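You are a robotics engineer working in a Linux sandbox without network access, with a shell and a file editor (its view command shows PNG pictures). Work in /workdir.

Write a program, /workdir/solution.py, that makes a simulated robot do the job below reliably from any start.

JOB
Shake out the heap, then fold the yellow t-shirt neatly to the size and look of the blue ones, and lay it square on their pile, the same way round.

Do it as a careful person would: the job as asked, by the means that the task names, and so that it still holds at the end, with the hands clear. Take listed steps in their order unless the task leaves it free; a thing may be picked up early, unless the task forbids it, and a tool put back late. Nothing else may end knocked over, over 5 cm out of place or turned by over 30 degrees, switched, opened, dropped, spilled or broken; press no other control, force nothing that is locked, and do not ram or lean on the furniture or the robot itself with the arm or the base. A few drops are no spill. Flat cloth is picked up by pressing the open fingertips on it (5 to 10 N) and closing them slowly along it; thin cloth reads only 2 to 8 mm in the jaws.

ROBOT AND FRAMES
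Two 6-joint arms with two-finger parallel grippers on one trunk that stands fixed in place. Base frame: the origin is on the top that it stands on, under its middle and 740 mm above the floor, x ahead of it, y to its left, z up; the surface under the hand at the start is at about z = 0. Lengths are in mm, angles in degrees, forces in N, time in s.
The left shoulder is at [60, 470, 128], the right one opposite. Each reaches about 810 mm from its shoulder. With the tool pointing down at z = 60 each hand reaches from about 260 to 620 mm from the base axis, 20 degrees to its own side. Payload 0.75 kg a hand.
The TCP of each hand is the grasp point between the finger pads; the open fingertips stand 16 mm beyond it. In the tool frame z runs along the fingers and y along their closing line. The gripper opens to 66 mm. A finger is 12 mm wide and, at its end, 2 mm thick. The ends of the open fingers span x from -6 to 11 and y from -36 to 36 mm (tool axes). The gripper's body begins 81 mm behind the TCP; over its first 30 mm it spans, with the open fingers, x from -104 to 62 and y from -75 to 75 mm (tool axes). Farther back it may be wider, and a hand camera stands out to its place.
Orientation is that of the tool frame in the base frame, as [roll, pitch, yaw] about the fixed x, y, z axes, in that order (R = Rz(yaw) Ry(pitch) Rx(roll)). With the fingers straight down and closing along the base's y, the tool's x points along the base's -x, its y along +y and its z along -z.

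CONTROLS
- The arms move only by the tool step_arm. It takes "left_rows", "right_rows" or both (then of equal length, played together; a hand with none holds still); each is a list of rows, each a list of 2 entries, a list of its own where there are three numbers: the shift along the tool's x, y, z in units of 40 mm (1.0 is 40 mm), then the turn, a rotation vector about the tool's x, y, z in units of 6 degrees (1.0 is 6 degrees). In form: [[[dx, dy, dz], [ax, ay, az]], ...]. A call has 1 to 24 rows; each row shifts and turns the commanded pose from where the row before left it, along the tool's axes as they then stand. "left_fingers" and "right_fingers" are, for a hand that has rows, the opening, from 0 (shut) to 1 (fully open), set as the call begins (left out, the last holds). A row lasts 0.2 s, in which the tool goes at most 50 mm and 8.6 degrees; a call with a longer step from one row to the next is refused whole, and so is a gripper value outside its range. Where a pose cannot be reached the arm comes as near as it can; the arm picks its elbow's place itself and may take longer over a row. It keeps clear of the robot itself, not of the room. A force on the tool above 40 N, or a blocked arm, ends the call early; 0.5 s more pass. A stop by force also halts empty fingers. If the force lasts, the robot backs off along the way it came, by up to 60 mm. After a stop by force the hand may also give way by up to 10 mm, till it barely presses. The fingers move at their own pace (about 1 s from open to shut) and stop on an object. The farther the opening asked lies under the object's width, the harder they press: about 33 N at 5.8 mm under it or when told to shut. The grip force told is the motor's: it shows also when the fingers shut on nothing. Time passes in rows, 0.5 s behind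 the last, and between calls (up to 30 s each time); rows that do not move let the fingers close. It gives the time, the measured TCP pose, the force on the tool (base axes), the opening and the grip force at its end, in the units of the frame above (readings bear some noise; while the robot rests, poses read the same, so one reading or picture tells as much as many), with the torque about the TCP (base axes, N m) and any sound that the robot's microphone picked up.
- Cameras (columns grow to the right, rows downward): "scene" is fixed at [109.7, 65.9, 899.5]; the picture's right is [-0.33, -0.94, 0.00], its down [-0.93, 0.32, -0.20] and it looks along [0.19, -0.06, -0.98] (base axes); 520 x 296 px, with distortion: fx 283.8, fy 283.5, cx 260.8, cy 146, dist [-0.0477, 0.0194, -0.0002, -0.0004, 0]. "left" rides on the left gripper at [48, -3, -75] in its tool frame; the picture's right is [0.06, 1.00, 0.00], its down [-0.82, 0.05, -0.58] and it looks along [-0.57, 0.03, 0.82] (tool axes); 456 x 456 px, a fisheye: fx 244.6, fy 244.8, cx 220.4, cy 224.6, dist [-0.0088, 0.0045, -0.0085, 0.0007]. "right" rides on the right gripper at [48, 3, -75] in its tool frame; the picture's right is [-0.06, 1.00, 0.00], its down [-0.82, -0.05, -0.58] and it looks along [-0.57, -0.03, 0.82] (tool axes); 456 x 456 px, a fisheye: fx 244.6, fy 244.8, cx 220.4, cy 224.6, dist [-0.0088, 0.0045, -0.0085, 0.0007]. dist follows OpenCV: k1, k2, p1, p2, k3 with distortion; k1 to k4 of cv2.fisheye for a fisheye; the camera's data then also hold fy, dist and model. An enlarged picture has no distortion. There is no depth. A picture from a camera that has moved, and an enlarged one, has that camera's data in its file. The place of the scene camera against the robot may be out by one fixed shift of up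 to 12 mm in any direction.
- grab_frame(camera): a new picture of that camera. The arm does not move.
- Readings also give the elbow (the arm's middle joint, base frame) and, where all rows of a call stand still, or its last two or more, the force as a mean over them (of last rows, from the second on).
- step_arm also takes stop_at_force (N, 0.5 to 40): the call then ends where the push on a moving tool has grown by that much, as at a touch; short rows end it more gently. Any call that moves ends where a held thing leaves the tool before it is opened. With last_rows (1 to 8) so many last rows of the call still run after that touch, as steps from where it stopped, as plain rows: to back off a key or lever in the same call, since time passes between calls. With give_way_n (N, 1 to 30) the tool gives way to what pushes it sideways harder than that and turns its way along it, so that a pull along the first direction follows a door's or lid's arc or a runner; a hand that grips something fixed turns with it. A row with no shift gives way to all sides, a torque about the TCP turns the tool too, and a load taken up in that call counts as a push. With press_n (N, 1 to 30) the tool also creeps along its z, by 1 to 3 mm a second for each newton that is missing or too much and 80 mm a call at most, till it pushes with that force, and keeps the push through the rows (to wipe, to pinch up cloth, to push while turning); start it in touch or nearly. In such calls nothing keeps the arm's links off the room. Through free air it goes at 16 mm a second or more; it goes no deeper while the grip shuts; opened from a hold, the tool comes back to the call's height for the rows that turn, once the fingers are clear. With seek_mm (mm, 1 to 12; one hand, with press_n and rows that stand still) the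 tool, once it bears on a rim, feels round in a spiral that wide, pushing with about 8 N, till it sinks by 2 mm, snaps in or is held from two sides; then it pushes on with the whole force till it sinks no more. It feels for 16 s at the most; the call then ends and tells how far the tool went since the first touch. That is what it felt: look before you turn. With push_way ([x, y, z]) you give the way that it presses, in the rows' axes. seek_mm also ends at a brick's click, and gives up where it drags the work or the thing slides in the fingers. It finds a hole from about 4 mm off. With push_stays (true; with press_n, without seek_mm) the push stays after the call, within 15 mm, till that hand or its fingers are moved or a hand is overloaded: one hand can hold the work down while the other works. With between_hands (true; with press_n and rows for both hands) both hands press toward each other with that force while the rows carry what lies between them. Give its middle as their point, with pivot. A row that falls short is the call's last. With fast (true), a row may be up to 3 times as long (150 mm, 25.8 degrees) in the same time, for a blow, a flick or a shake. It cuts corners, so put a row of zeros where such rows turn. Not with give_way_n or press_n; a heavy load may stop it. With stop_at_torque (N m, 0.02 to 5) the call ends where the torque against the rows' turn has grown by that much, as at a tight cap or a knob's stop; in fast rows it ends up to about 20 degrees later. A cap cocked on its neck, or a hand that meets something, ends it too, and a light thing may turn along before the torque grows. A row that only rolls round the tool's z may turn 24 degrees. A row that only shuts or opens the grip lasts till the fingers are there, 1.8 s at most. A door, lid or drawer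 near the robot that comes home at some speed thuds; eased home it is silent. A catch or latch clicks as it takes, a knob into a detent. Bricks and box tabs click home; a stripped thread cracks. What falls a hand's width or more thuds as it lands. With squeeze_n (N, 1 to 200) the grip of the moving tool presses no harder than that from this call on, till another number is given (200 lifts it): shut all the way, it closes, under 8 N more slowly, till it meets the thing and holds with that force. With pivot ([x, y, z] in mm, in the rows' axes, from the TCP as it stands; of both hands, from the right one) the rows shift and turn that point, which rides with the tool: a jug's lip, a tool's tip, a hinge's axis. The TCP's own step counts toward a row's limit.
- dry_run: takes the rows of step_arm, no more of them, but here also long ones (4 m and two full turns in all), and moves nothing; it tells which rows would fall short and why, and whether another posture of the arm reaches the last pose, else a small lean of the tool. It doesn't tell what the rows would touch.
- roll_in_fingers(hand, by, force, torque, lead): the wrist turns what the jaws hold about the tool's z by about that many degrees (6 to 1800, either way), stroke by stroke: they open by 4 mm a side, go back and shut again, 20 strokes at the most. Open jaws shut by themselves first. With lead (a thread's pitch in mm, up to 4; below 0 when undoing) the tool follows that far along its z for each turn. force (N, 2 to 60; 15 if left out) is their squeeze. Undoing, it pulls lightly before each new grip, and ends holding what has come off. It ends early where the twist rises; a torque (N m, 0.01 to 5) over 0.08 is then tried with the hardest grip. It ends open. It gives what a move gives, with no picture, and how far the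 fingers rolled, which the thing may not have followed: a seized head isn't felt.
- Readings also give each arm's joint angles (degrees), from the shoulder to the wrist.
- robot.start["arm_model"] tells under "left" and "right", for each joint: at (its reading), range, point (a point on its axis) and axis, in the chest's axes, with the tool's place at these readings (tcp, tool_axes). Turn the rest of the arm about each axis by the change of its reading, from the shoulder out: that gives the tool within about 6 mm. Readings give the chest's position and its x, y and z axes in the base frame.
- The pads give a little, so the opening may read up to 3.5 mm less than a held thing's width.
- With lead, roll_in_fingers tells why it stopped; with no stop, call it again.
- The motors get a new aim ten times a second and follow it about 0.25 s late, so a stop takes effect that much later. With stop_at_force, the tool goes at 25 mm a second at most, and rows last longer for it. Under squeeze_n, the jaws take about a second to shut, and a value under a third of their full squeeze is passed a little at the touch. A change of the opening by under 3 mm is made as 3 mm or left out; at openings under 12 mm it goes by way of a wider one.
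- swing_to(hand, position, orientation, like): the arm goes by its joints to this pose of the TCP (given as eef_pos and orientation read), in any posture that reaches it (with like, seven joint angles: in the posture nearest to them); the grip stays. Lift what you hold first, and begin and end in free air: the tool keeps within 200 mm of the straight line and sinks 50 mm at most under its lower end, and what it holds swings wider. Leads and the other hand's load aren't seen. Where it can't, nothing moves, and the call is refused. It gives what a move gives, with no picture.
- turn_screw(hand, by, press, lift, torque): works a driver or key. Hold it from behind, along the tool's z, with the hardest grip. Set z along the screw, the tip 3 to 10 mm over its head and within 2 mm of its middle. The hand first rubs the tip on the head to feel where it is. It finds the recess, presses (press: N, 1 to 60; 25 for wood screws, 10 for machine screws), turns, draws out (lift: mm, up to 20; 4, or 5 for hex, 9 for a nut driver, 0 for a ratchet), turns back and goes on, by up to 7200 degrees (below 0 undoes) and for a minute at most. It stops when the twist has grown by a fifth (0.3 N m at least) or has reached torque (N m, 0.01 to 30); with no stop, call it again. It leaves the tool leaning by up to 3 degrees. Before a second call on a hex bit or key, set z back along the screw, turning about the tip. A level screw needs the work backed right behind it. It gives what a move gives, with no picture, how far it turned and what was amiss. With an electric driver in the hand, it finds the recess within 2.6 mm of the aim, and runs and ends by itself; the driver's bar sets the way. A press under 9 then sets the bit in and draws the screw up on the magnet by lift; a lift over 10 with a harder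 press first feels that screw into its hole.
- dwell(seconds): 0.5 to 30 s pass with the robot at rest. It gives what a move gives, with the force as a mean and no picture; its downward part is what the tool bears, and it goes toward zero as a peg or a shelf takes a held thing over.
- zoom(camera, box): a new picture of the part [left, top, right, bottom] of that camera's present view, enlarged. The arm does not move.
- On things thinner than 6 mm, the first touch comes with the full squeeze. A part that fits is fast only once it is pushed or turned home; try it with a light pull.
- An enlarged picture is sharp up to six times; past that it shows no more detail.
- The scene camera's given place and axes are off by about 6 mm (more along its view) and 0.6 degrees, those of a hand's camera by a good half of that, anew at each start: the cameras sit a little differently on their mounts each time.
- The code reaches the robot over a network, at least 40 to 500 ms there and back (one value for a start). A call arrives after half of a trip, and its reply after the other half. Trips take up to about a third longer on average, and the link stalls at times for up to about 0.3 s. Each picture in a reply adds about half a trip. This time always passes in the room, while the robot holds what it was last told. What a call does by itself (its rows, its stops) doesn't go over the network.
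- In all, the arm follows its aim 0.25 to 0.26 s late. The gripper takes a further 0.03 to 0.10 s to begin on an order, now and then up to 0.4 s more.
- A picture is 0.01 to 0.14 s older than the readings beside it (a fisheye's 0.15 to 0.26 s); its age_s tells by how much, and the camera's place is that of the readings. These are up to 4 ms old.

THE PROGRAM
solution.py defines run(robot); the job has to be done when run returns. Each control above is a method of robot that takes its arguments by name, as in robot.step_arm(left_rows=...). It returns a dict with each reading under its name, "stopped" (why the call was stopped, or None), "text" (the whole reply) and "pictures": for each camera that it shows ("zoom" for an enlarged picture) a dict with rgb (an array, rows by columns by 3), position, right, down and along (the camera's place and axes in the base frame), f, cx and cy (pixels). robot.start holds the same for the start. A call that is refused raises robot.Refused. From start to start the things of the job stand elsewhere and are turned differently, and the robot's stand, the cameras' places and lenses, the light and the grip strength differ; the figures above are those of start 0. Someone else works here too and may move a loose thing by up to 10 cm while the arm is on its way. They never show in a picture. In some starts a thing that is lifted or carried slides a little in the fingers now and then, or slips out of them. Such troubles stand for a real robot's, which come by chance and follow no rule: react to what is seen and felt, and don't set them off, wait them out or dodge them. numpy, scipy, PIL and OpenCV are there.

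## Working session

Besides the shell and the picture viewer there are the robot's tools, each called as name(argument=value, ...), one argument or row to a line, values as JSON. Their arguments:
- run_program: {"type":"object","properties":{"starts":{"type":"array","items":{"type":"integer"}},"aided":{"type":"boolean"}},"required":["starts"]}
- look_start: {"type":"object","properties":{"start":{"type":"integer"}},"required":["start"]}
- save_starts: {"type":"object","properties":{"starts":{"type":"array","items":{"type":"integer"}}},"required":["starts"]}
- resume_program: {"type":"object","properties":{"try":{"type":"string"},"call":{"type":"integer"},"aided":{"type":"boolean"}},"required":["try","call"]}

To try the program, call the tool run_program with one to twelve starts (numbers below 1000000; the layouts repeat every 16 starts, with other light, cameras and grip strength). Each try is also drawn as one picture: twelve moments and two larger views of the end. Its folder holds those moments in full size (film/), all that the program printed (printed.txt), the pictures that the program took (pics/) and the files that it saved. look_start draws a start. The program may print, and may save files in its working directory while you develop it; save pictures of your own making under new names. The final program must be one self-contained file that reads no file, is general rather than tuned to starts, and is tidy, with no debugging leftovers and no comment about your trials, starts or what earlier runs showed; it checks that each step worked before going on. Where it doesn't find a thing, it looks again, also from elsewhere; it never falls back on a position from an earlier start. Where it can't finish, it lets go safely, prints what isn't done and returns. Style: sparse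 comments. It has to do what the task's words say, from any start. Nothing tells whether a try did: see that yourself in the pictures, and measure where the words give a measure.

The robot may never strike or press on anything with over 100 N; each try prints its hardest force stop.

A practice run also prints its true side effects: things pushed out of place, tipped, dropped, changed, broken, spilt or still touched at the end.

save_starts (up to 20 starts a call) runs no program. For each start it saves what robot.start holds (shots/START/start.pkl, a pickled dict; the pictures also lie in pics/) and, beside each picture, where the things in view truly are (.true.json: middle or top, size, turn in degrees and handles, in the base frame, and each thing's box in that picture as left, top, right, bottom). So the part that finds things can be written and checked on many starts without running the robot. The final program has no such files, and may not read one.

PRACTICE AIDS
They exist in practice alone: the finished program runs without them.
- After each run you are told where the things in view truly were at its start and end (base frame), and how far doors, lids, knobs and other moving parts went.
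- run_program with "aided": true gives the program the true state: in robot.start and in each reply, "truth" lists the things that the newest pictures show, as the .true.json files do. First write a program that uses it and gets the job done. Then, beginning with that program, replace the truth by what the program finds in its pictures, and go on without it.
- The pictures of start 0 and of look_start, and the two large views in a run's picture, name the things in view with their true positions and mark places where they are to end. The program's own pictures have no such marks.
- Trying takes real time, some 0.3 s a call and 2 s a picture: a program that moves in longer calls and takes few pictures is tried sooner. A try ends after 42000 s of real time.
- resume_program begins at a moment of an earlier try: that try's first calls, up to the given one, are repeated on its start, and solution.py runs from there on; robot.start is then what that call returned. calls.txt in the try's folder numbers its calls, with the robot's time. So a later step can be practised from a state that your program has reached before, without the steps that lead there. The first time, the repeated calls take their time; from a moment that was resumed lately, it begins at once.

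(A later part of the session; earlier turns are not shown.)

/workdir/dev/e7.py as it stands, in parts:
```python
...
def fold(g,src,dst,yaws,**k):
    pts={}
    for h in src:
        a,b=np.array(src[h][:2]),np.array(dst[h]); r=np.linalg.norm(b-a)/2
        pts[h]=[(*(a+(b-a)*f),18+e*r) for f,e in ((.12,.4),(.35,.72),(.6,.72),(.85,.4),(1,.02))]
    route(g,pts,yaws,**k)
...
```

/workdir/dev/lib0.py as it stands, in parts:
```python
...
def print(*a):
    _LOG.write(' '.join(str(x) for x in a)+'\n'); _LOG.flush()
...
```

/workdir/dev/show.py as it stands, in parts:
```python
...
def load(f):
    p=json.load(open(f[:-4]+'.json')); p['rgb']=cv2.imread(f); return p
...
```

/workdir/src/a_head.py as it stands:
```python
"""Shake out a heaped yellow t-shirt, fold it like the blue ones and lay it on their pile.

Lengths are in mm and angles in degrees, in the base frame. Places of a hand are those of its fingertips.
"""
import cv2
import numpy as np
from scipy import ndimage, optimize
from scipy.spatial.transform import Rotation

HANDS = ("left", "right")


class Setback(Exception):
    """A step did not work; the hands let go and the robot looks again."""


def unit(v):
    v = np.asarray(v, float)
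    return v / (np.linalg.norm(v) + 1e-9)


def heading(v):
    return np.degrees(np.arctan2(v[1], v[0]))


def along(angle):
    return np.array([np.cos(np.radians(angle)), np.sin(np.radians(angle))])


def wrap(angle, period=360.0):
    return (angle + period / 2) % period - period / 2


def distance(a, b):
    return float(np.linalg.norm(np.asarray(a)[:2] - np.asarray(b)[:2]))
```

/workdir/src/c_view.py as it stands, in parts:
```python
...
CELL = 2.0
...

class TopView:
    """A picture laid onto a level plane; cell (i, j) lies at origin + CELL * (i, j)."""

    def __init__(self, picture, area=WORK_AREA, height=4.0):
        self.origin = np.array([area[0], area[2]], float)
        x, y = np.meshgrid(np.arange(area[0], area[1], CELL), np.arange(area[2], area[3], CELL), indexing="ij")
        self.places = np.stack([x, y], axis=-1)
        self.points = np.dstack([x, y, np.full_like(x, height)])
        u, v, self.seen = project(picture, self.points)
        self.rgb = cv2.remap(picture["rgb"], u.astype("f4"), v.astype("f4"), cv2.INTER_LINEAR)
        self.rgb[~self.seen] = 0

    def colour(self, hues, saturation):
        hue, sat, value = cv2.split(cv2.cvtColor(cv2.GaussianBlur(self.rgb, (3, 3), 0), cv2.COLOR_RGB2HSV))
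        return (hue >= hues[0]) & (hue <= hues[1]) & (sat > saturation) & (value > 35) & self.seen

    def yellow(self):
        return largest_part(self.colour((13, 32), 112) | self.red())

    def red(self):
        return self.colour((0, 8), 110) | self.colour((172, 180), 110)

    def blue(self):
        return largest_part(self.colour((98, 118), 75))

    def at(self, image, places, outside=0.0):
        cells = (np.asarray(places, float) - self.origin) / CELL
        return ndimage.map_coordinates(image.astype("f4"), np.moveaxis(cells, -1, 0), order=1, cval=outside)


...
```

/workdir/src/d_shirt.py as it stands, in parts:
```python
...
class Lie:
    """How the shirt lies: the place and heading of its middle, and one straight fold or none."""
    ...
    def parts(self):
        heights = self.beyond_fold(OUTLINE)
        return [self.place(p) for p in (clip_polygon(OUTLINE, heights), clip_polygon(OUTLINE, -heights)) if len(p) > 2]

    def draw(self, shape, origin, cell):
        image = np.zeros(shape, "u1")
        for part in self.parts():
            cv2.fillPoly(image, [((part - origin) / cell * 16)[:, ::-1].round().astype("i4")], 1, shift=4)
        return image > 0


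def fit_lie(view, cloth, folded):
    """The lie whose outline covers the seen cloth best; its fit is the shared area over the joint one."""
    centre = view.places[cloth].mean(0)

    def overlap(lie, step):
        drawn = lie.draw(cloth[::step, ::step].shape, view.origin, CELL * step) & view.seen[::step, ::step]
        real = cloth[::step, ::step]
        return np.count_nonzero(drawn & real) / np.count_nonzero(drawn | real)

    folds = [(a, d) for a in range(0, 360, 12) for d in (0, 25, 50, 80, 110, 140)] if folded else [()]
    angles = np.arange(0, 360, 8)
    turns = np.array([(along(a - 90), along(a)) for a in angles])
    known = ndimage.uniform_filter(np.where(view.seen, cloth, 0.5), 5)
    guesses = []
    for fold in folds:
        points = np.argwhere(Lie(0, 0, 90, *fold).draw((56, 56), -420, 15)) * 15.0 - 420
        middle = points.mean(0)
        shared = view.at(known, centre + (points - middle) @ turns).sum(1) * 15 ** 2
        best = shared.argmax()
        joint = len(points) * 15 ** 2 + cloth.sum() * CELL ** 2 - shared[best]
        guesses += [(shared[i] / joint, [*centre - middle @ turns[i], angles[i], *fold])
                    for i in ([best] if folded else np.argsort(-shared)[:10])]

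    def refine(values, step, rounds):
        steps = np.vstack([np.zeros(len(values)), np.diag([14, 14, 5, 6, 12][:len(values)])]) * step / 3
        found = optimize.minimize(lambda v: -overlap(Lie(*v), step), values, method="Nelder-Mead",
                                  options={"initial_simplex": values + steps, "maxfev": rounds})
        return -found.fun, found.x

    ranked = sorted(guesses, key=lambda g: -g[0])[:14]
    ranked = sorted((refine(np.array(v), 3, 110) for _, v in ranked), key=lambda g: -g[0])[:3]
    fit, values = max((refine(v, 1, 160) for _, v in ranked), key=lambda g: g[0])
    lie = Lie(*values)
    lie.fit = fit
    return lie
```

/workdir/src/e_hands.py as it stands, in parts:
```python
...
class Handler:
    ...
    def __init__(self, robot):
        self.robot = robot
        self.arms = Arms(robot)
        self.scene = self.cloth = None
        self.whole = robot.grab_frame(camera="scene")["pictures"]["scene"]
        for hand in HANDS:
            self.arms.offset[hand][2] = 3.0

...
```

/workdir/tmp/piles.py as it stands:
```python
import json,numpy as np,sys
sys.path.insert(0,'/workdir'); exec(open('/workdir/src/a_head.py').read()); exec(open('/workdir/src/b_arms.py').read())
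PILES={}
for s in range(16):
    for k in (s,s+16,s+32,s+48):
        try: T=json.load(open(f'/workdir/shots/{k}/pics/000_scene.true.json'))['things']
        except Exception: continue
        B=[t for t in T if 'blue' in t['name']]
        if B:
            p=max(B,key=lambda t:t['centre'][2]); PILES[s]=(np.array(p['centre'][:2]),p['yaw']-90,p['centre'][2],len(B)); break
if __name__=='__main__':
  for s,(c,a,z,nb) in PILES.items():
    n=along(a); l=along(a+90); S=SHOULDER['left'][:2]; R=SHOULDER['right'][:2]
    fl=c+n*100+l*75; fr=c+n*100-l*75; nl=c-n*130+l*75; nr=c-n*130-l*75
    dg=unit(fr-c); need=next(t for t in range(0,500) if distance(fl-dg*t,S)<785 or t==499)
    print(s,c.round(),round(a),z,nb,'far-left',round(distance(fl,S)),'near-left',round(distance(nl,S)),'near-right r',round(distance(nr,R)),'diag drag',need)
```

View /workdir/tmp/m.png

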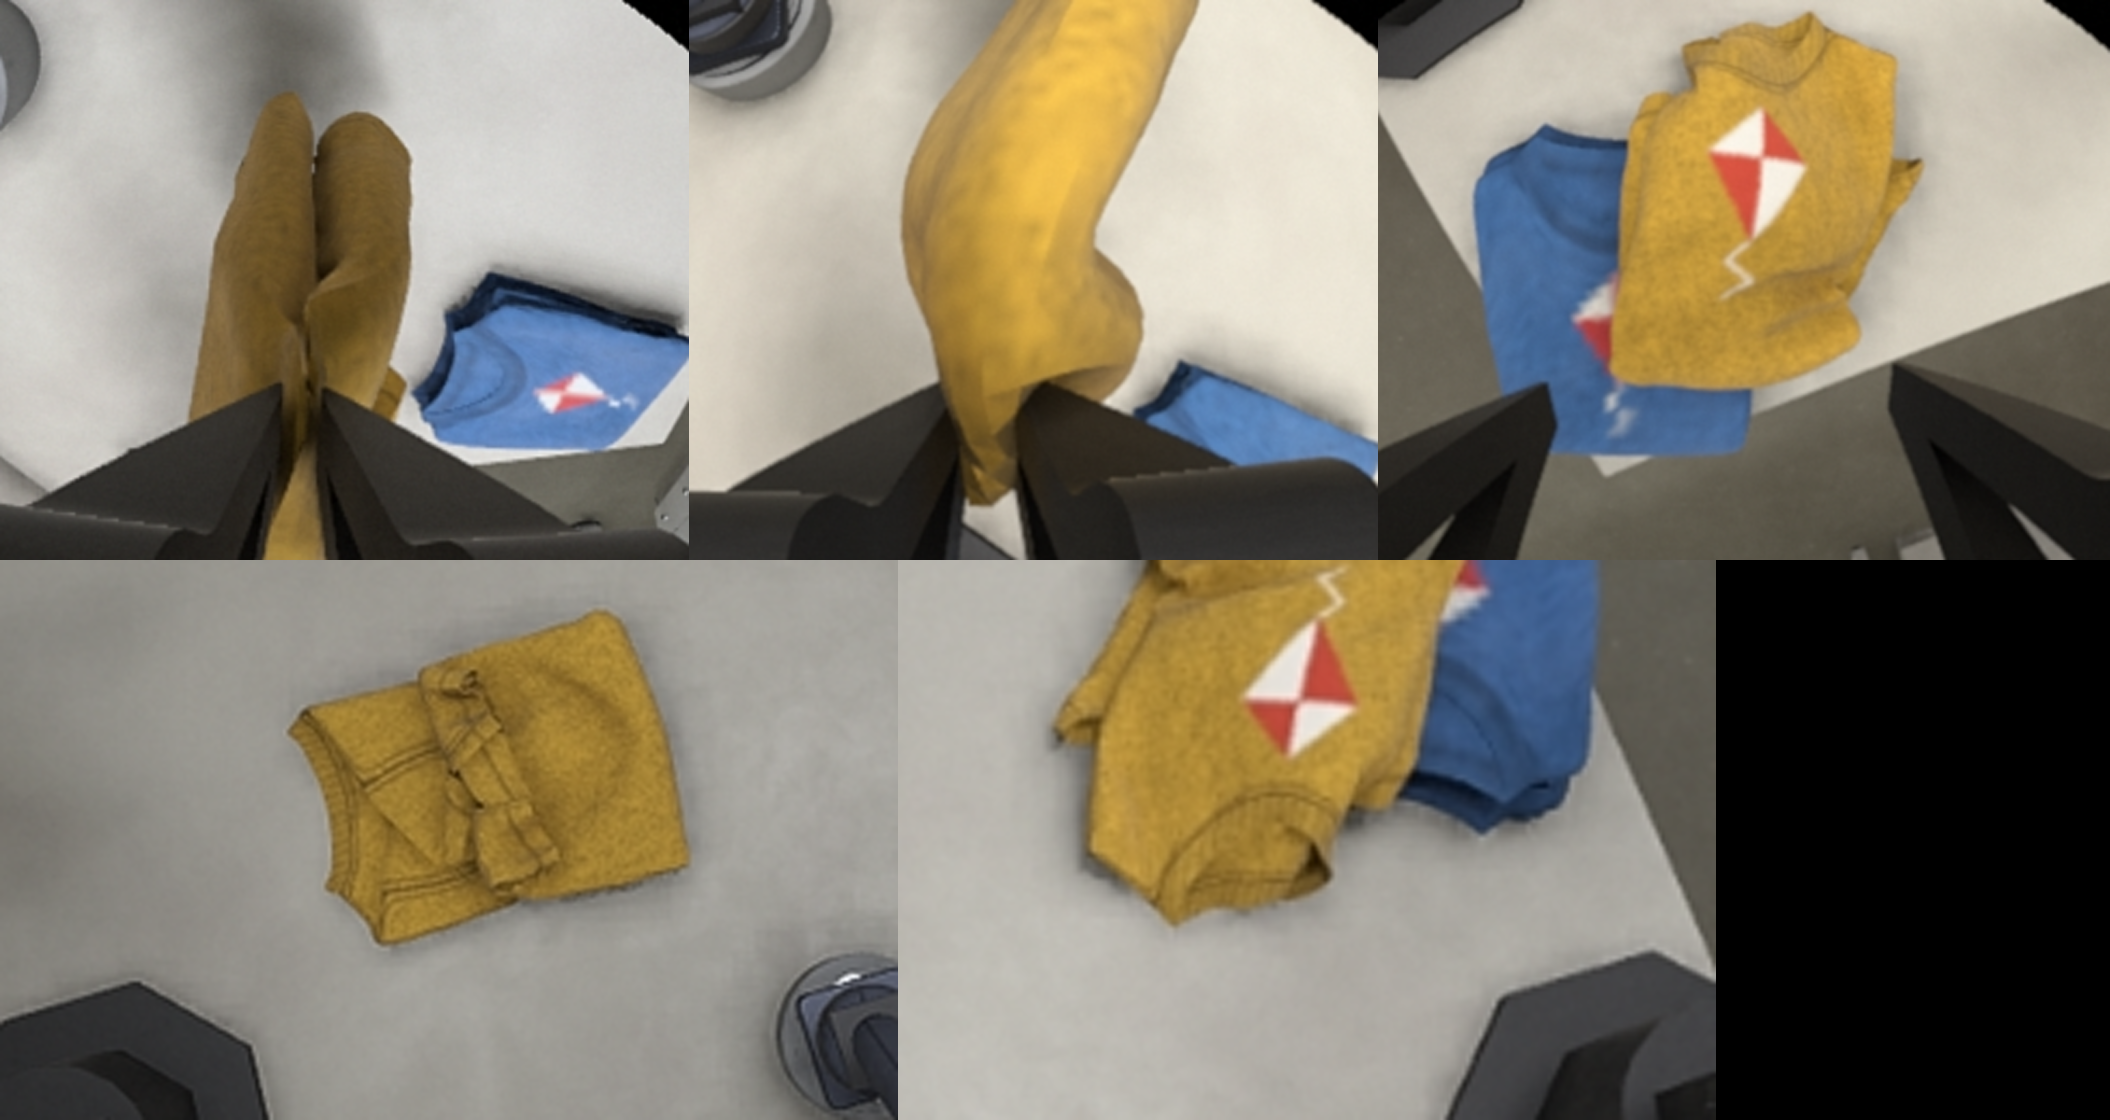

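```bash
cd /workdir; cat > tmp/pv.py <<'E'
import json,pickle,numpy as np,sys,glob
for f in ('a_head','b_arms','c_view','d_shirt'): exec(open(f'/workdir/src/{f}.py').read())
ims=[]
for s in list(range(32)):
    st=pickle.load(open(f'/workdir/shots/{s}/start.pkl','rb'))
    sys.argv=['x']; 
    exec(open('/workdir/tmp/piles.py').read().split("if __name__")[0]) if s==0 else None
    c,a,z,_=PILES[s%16]
    V=TopView(st['pictures']['scene'],(c[0]-170,c[0]+170,c[1]-170,c[1]+170),42.)
    im=cv2.resize(V.rgb[...,::-1],None,fx=1.4,fy=1.4)
    q=np.array([c+along(a)*i*114.5+along(a+90)*j*94.5 for i,j in ((1,1),(1,-1),(-1,-1),(-1,1))]); q=((q-V.origin)/CELL*1.4)[:,::-1].round().astype(int)
    cv2.polylines(im,[q],True,(0,255,0),1); im=im[::-1,::-1].copy(); cv2.putText(im,str(s),(3,14),0,.5,(0,0,255)); ims.append(im[:238,:238])
cv2.imwrite('/workdir/tmp/m.png',np.vstack([np.hstack(ims[i:i+8]) for i in range(0,32,8)]))
E
python3 tmp/pv.py; python3 -c "
import json
for s in (0,5,12):
  print([t for t in json.load(open(f'/workdir/shots/{s}/pics/000_scene.true.json'))['things'] if 'blue' in t['name']])"
```

```text
[{'name': 'folded blue t-shirt', 'centre': [310.0, -349.0, 31.0], 'size': [189.0, 229.0, 21.0], 'yaw': 93.0, 'tilt': 0, 'foot_top_z': [21.0, 42.0], 'box': [329, 71, 396, 134]}, {'name': 'folded blue t-shirt', 'centre': [298.0, -355.0, 10.0], 'size': [189.0, 229.0, 21.0], 'yaw': 91.0, 'tilt': 0, 'foot_top_z': [-2.0, 22.0], 'box': [334, 107, 395, 136]}]
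[{'name': 'folded blue t-shirt', 'centre': [330.0, -344.0, 31.0], 'size': [189.0, 229.0, 21.0], 'yaw': 85.0, 'tilt': 0, 'foot_top_z': [21.0, 42.0], 'box': [369, 221, 497, 300]}, {'name': 'folded blue t-shirt', 'centre': [320.0, -343.0, 10.0], 'size': [189.0, 229.0, 21.0], 'yaw': 83.0, 'tilt': 0, 'foot_top_z': [-2.0, 22.0], 'box': [366, 264, 381, 300]}]
[{'name': 'folded blue t-shirt', 'centre': [323.0, -369.0, 31.0], 'size': [189.0, 229.0, 21.0], 'yaw': 72.0, 'tilt': 0, 'foot_top_z': [21.0, 42.0], 'box': [387, 31, 470, 87]}, {'name': 'folded blue t-shirt', 'centre': [313.0, -370.0, 10.0], 'size': [189.0, 229.0, 21.0], 'yaw': 69.0, 'tilt': 0, 'foot_top_z': [-2.0, 22.0], 'box': [385, 47, 467, 93]}]
```

View /workdir/tmp/m.png

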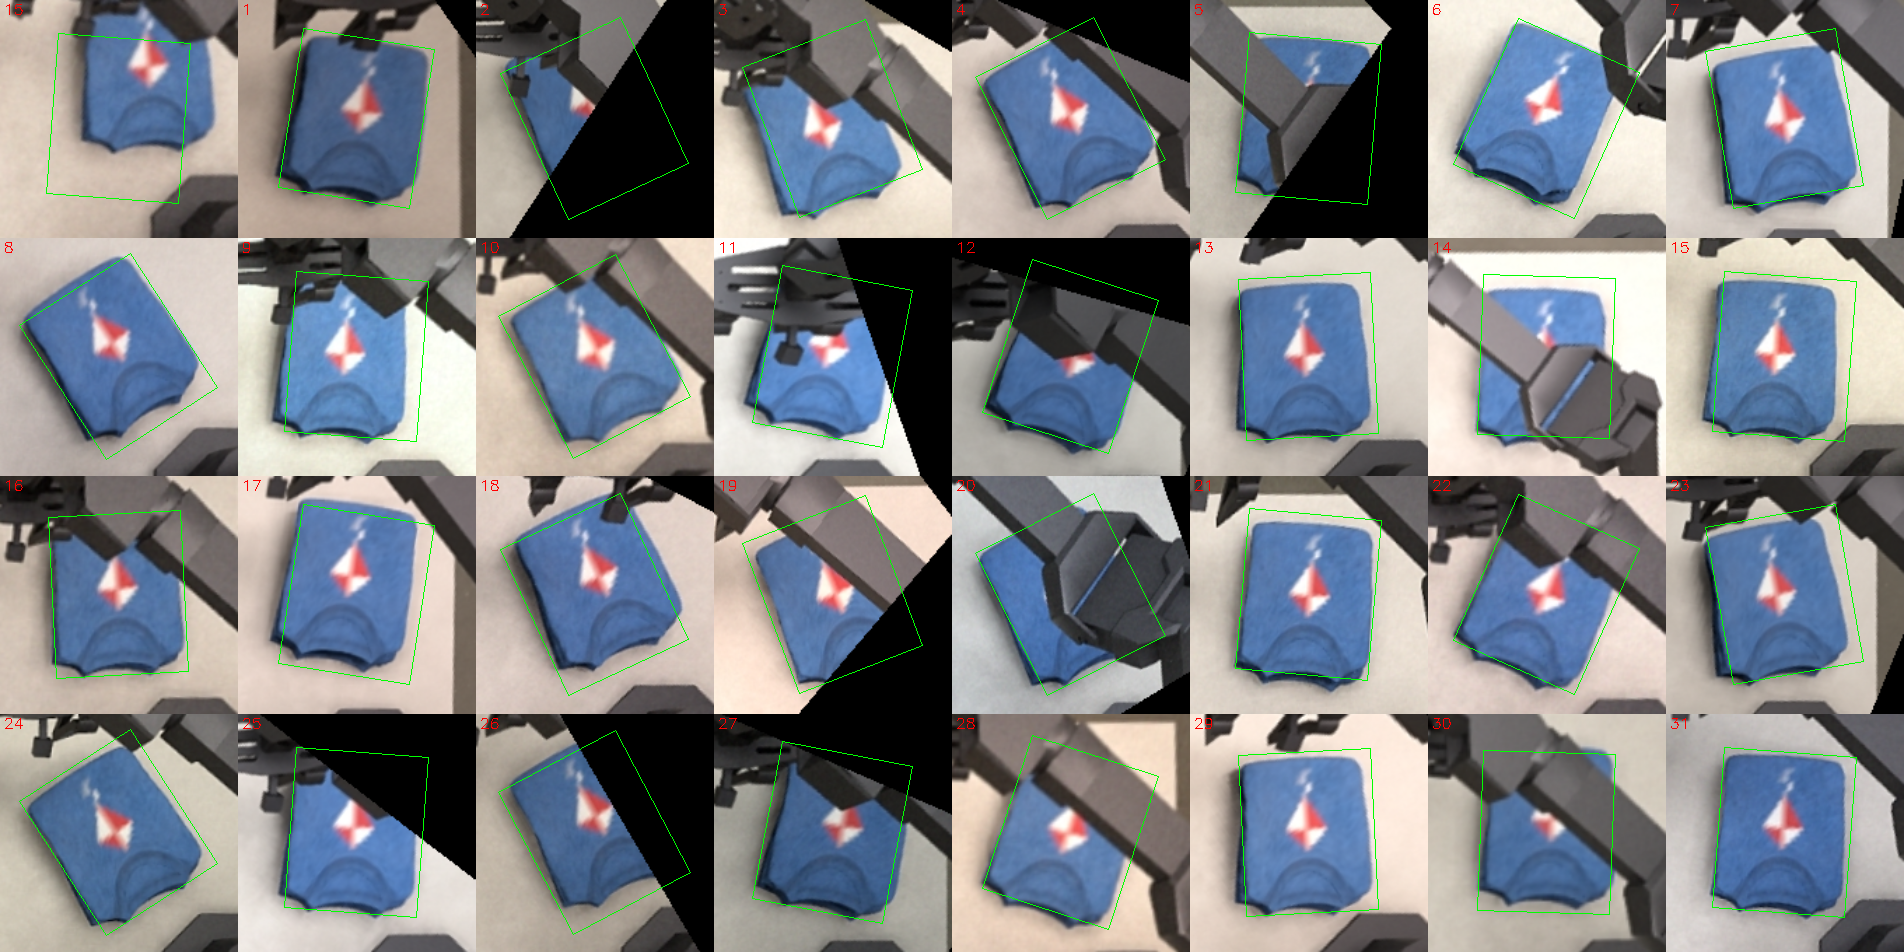

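```bash
cd /workdir; python3 - <<'E'
p='src/c_view.py'; s=open(p).read()
s=s.replace('''        self.origin = np.array([area[0], area[2]], float)
''','''        self.origin = np.array([area[0], area[2]], float)
        self.camera, self.height = np.asarray(picture["position"], float), height
''')
s=s.replace('''    def at(self, image''','''    def shown_at(self, places, height):
        """Where places at another height show in this view."""
        return self.camera[:2] + (places - self.camera[:2]) * (self.camera[2] - self.height) / (self.camera[2] - height)

    def at(self, image''')
s=s.replace('''class TopView:''','''def paint(polygons, shape, origin, cell):
    image = np.zeros(shape, "u1")
    for polygon in polygons:
        cv2.fillPoly(image, [((polygon - origin) / cell * 16)[:, ::-1].round().astype("i4")], 1, shift=4)
    return image > 0


def overlap(a, b):
    return np.count_nonzero(a & b) / max(np.count_nonzero(a | b), 1)


def climb(score, values, steps, rounds):
    """The best score near the given values, and the values that give it."""
    simplex = np.asarray(values, float) + np.vstack([np.zeros(len(steps)), np.diag(steps)])
    found = optimize.minimize(lambda v: -score(v), simplex[0], method="Nelder-Mead",
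                              options={"initial_simplex": simplex, "maxfev": rounds})
    return -found.fun, found.x


class TopView:''')
open(p,'w').write(s)
p='src/d_shirt.py'; s=open(p).read()
a=s.index('    def draw(self'); b=s.index('def fit_lie')
s=s[:a].rstrip()+'\n\n\n'+s[b:]
s=s.replace('''    def overlap(lie, step):
        drawn = lie.draw(cloth[::step, ::step].shape, view.origin, CELL * step) & view.seen[::step, ::step]
        real = cloth[::step, ::step]
        return np.count_nonzero(drawn & real) / np.count_nonzero(drawn | real)
''','''    def refine(values, step, rounds):
        real, seen = cloth[::step, ::step], view.seen[::step, ::step]
        return climb(lambda v: overlap(paint(Lie(*v).parts(), real.shape, view.origin, CELL * step) & seen, real),
                     values, np.array([14, 14, 5, 6, 12][:len(values)]) * step / 3, rounds)
''')
a=s.index('    def refine(values, step, rounds):\n        steps'); b=s.index('    ranked = sorted(guesses')
s=s[:a]+s[b:]
s=s.replace('Lie(0, 0, 90, *fold).draw((56, 56), -420, 15)','paint(Lie(0, 0, 90, *fold).parts(), (56, 56), -420, 15)').replace('refine(np.array(v), 3','refine(v, 3')
open(p,'w').write(s)
E
cat > src/d_tpile.py <<'E'


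# ---------------------------------------------------------------- the pile's shape

PILE_LENGTH, PILE_WIDTH, PILE_HEIGHT = 229.0, 189.0, 42.0
PILE_AREA = (60, 560, -640, 60)
# Half of a folded blue shirt's outline as (ahead of its middle, to the side); the collar is at the back.
PILE_HALF = np.array([(-98, 0), (-102, 28), (-114, 48), (-100, 64), (-94, 82), (-70, 89), (95, 86), (108, 72),
                      (111, 0)], float)
PILE_OUTLINE = np.vstack([PILE_HALF, PILE_HALF[::-1] * (1, -1)])


class Pile:
    """Where the pile lies; it heads from its collar to its fold."""

    def __init__(self, x, y, angle):
        self.middle, self.angle = np.array([x, y]), angle
        self.ahead, self.side = along(angle), along(angle + 90)
        self.fit = self.share_seen = 0.0

    def place(self, points):
        return self.middle + np.asarray(points, float) @ np.array([self.ahead, self.side])

    def locate(self, places):
        return (np.asarray(places, float) - self.middle) @ np.array([self.ahead, self.side]).T

    def silhouette(self, view):
        layers = [view.shown_at(self.place(PILE_OUTLINE), height) for height in (6, 20, 34)]
        return paint(layers, view.seen.shape, view.origin, CELL)


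def fit_pile(view):
    """The pile whose silhouette covers the seen blue best, or None where too little blue shows."""
    blue = view.blue()
    if blue.sum() * CELL ** 2 < 6000:
        return None
    x, y = view.places[blue].mean(0)

    def score(values):
        return overlap(Pile(*values).silhouette(view) & view.seen, blue)

    rough = [climb(score, (x, y, angle), (20, 20, 12), 60) for angle in range(0, 360, 45)]
    fit, values = climb(score, max(rough, key=lambda r: r[0] + 0.01 * along(r[1][2])[0])[1], (4, 4, 3), 120)
    pile = Pile(*values[:2], wrap(values[2]))
    pile.fit, pile.share_seen = fit, view.seen[pile.silhouette(view)].mean()
    return pile
E
cat > tmp/pf.py <<'E'
import json,pickle,numpy as np,sys,glob,time
exec(open('/workdir/tmp/piles.py').read().split("if __name__")[0])
for f in ('c_view','d_shirt','d_tpile'): exec(open(f'/workdir/src/{f}.py').read())
ims=[];E=[];acc=0
for s in (1,6,7,8,13,15,17,18,21,23,24,29,31,4,26,34):
    st=pickle.load(open(f'/workdir/shots/{s}/start.pkl','rb')); c,a,z,_=PILES[s%16]
    V=TopView(st['pictures']['scene'],PILE_AREA,34.); t=time.time(); P=fit_pile(V); e=Pile(*c,a).locate(P.middle)
    rev=climb(lambda v:overlap(Pile(*v).silhouette(V)&V.seen,V.blue()),(*P.middle,P.angle+180),(5,5,3),80)[0]
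    print(s,e.round(),round(P.angle-a,1),round(P.fit,3),round(rev,3),round(P.share_seen,2),round(time.time()-t,1)); E.append([*e,P.angle-a])
    g=np.stack(np.meshgrid(np.arange(-140,140.),np.arange(-120,120.),indexing='ij'),-1); w=P.place(g)
    im=np.dstack([V.at(V.rgb[...,k],w) for k in (2,1,0)]).astype('u1'); sil=(V.at(P.silhouette(V),w)>.5).astype('u1')
    cv2.drawContours(im,cv2.findContours(sil,0,1)[0],-1,(0,255,0),1); ims.append(im[::-1,::-1])
print(np.median(E[:13],0),np.std(E[:13],0))
cv2.imwrite('/workdir/tmp/m.png',np.vstack([np.hstack(ims[i:i+8]) for i in range(0,16,8)]))
E
python3 tmp/pf.py
```

```text
1 [  4. -14.] -1.4 0.829 0.817 1.0 0.2
6 [ 9. 10.] 1.0 0.953 0.933 1.0 0.2
7 [-12.  -5.] -1.2 0.947 0.927 1.0 0.2
8 [15. -9.] -1.3 0.954 0.93 1.0 0.2
13 [-5. -0.] -0.6 0.949 0.929 1.0 0.2
15 [-4. 10.] 0.1 0.95 0.931 1.0 0.2
17 [20.  9.] 0.4 0.96 0.938 1.0 0.2
18 [ 14. -25.] -1.5 0.924 0.899 1.0 0.2
21 [-7. -6.] 0.5 0.968 0.942 1.0 0.2
23 [-5.  6.] 0.4 0.93 0.91 1.0 0.2
24 [-5. -1.] -1.2 0.954 0.924 1.0 0.2
29 [-2. -3.] -1.4 0.931 0.916 1.0 0.2
31 [-0. -2.] 0.3 0.964 0.939 1.0 0.2
4 [-1. -9.] -2.1 0.878 0.854 0.99 0.2
26 [ 13. -21.] -3.3 0.843 0.821 0.66 0.2
34 [-5. -2.] 1.2 0.933 0.918 1.0 0.2
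[-2.24612335 -1.59573229 -0.56516682] [9.47042455 9.71890968 0.88187371]
```

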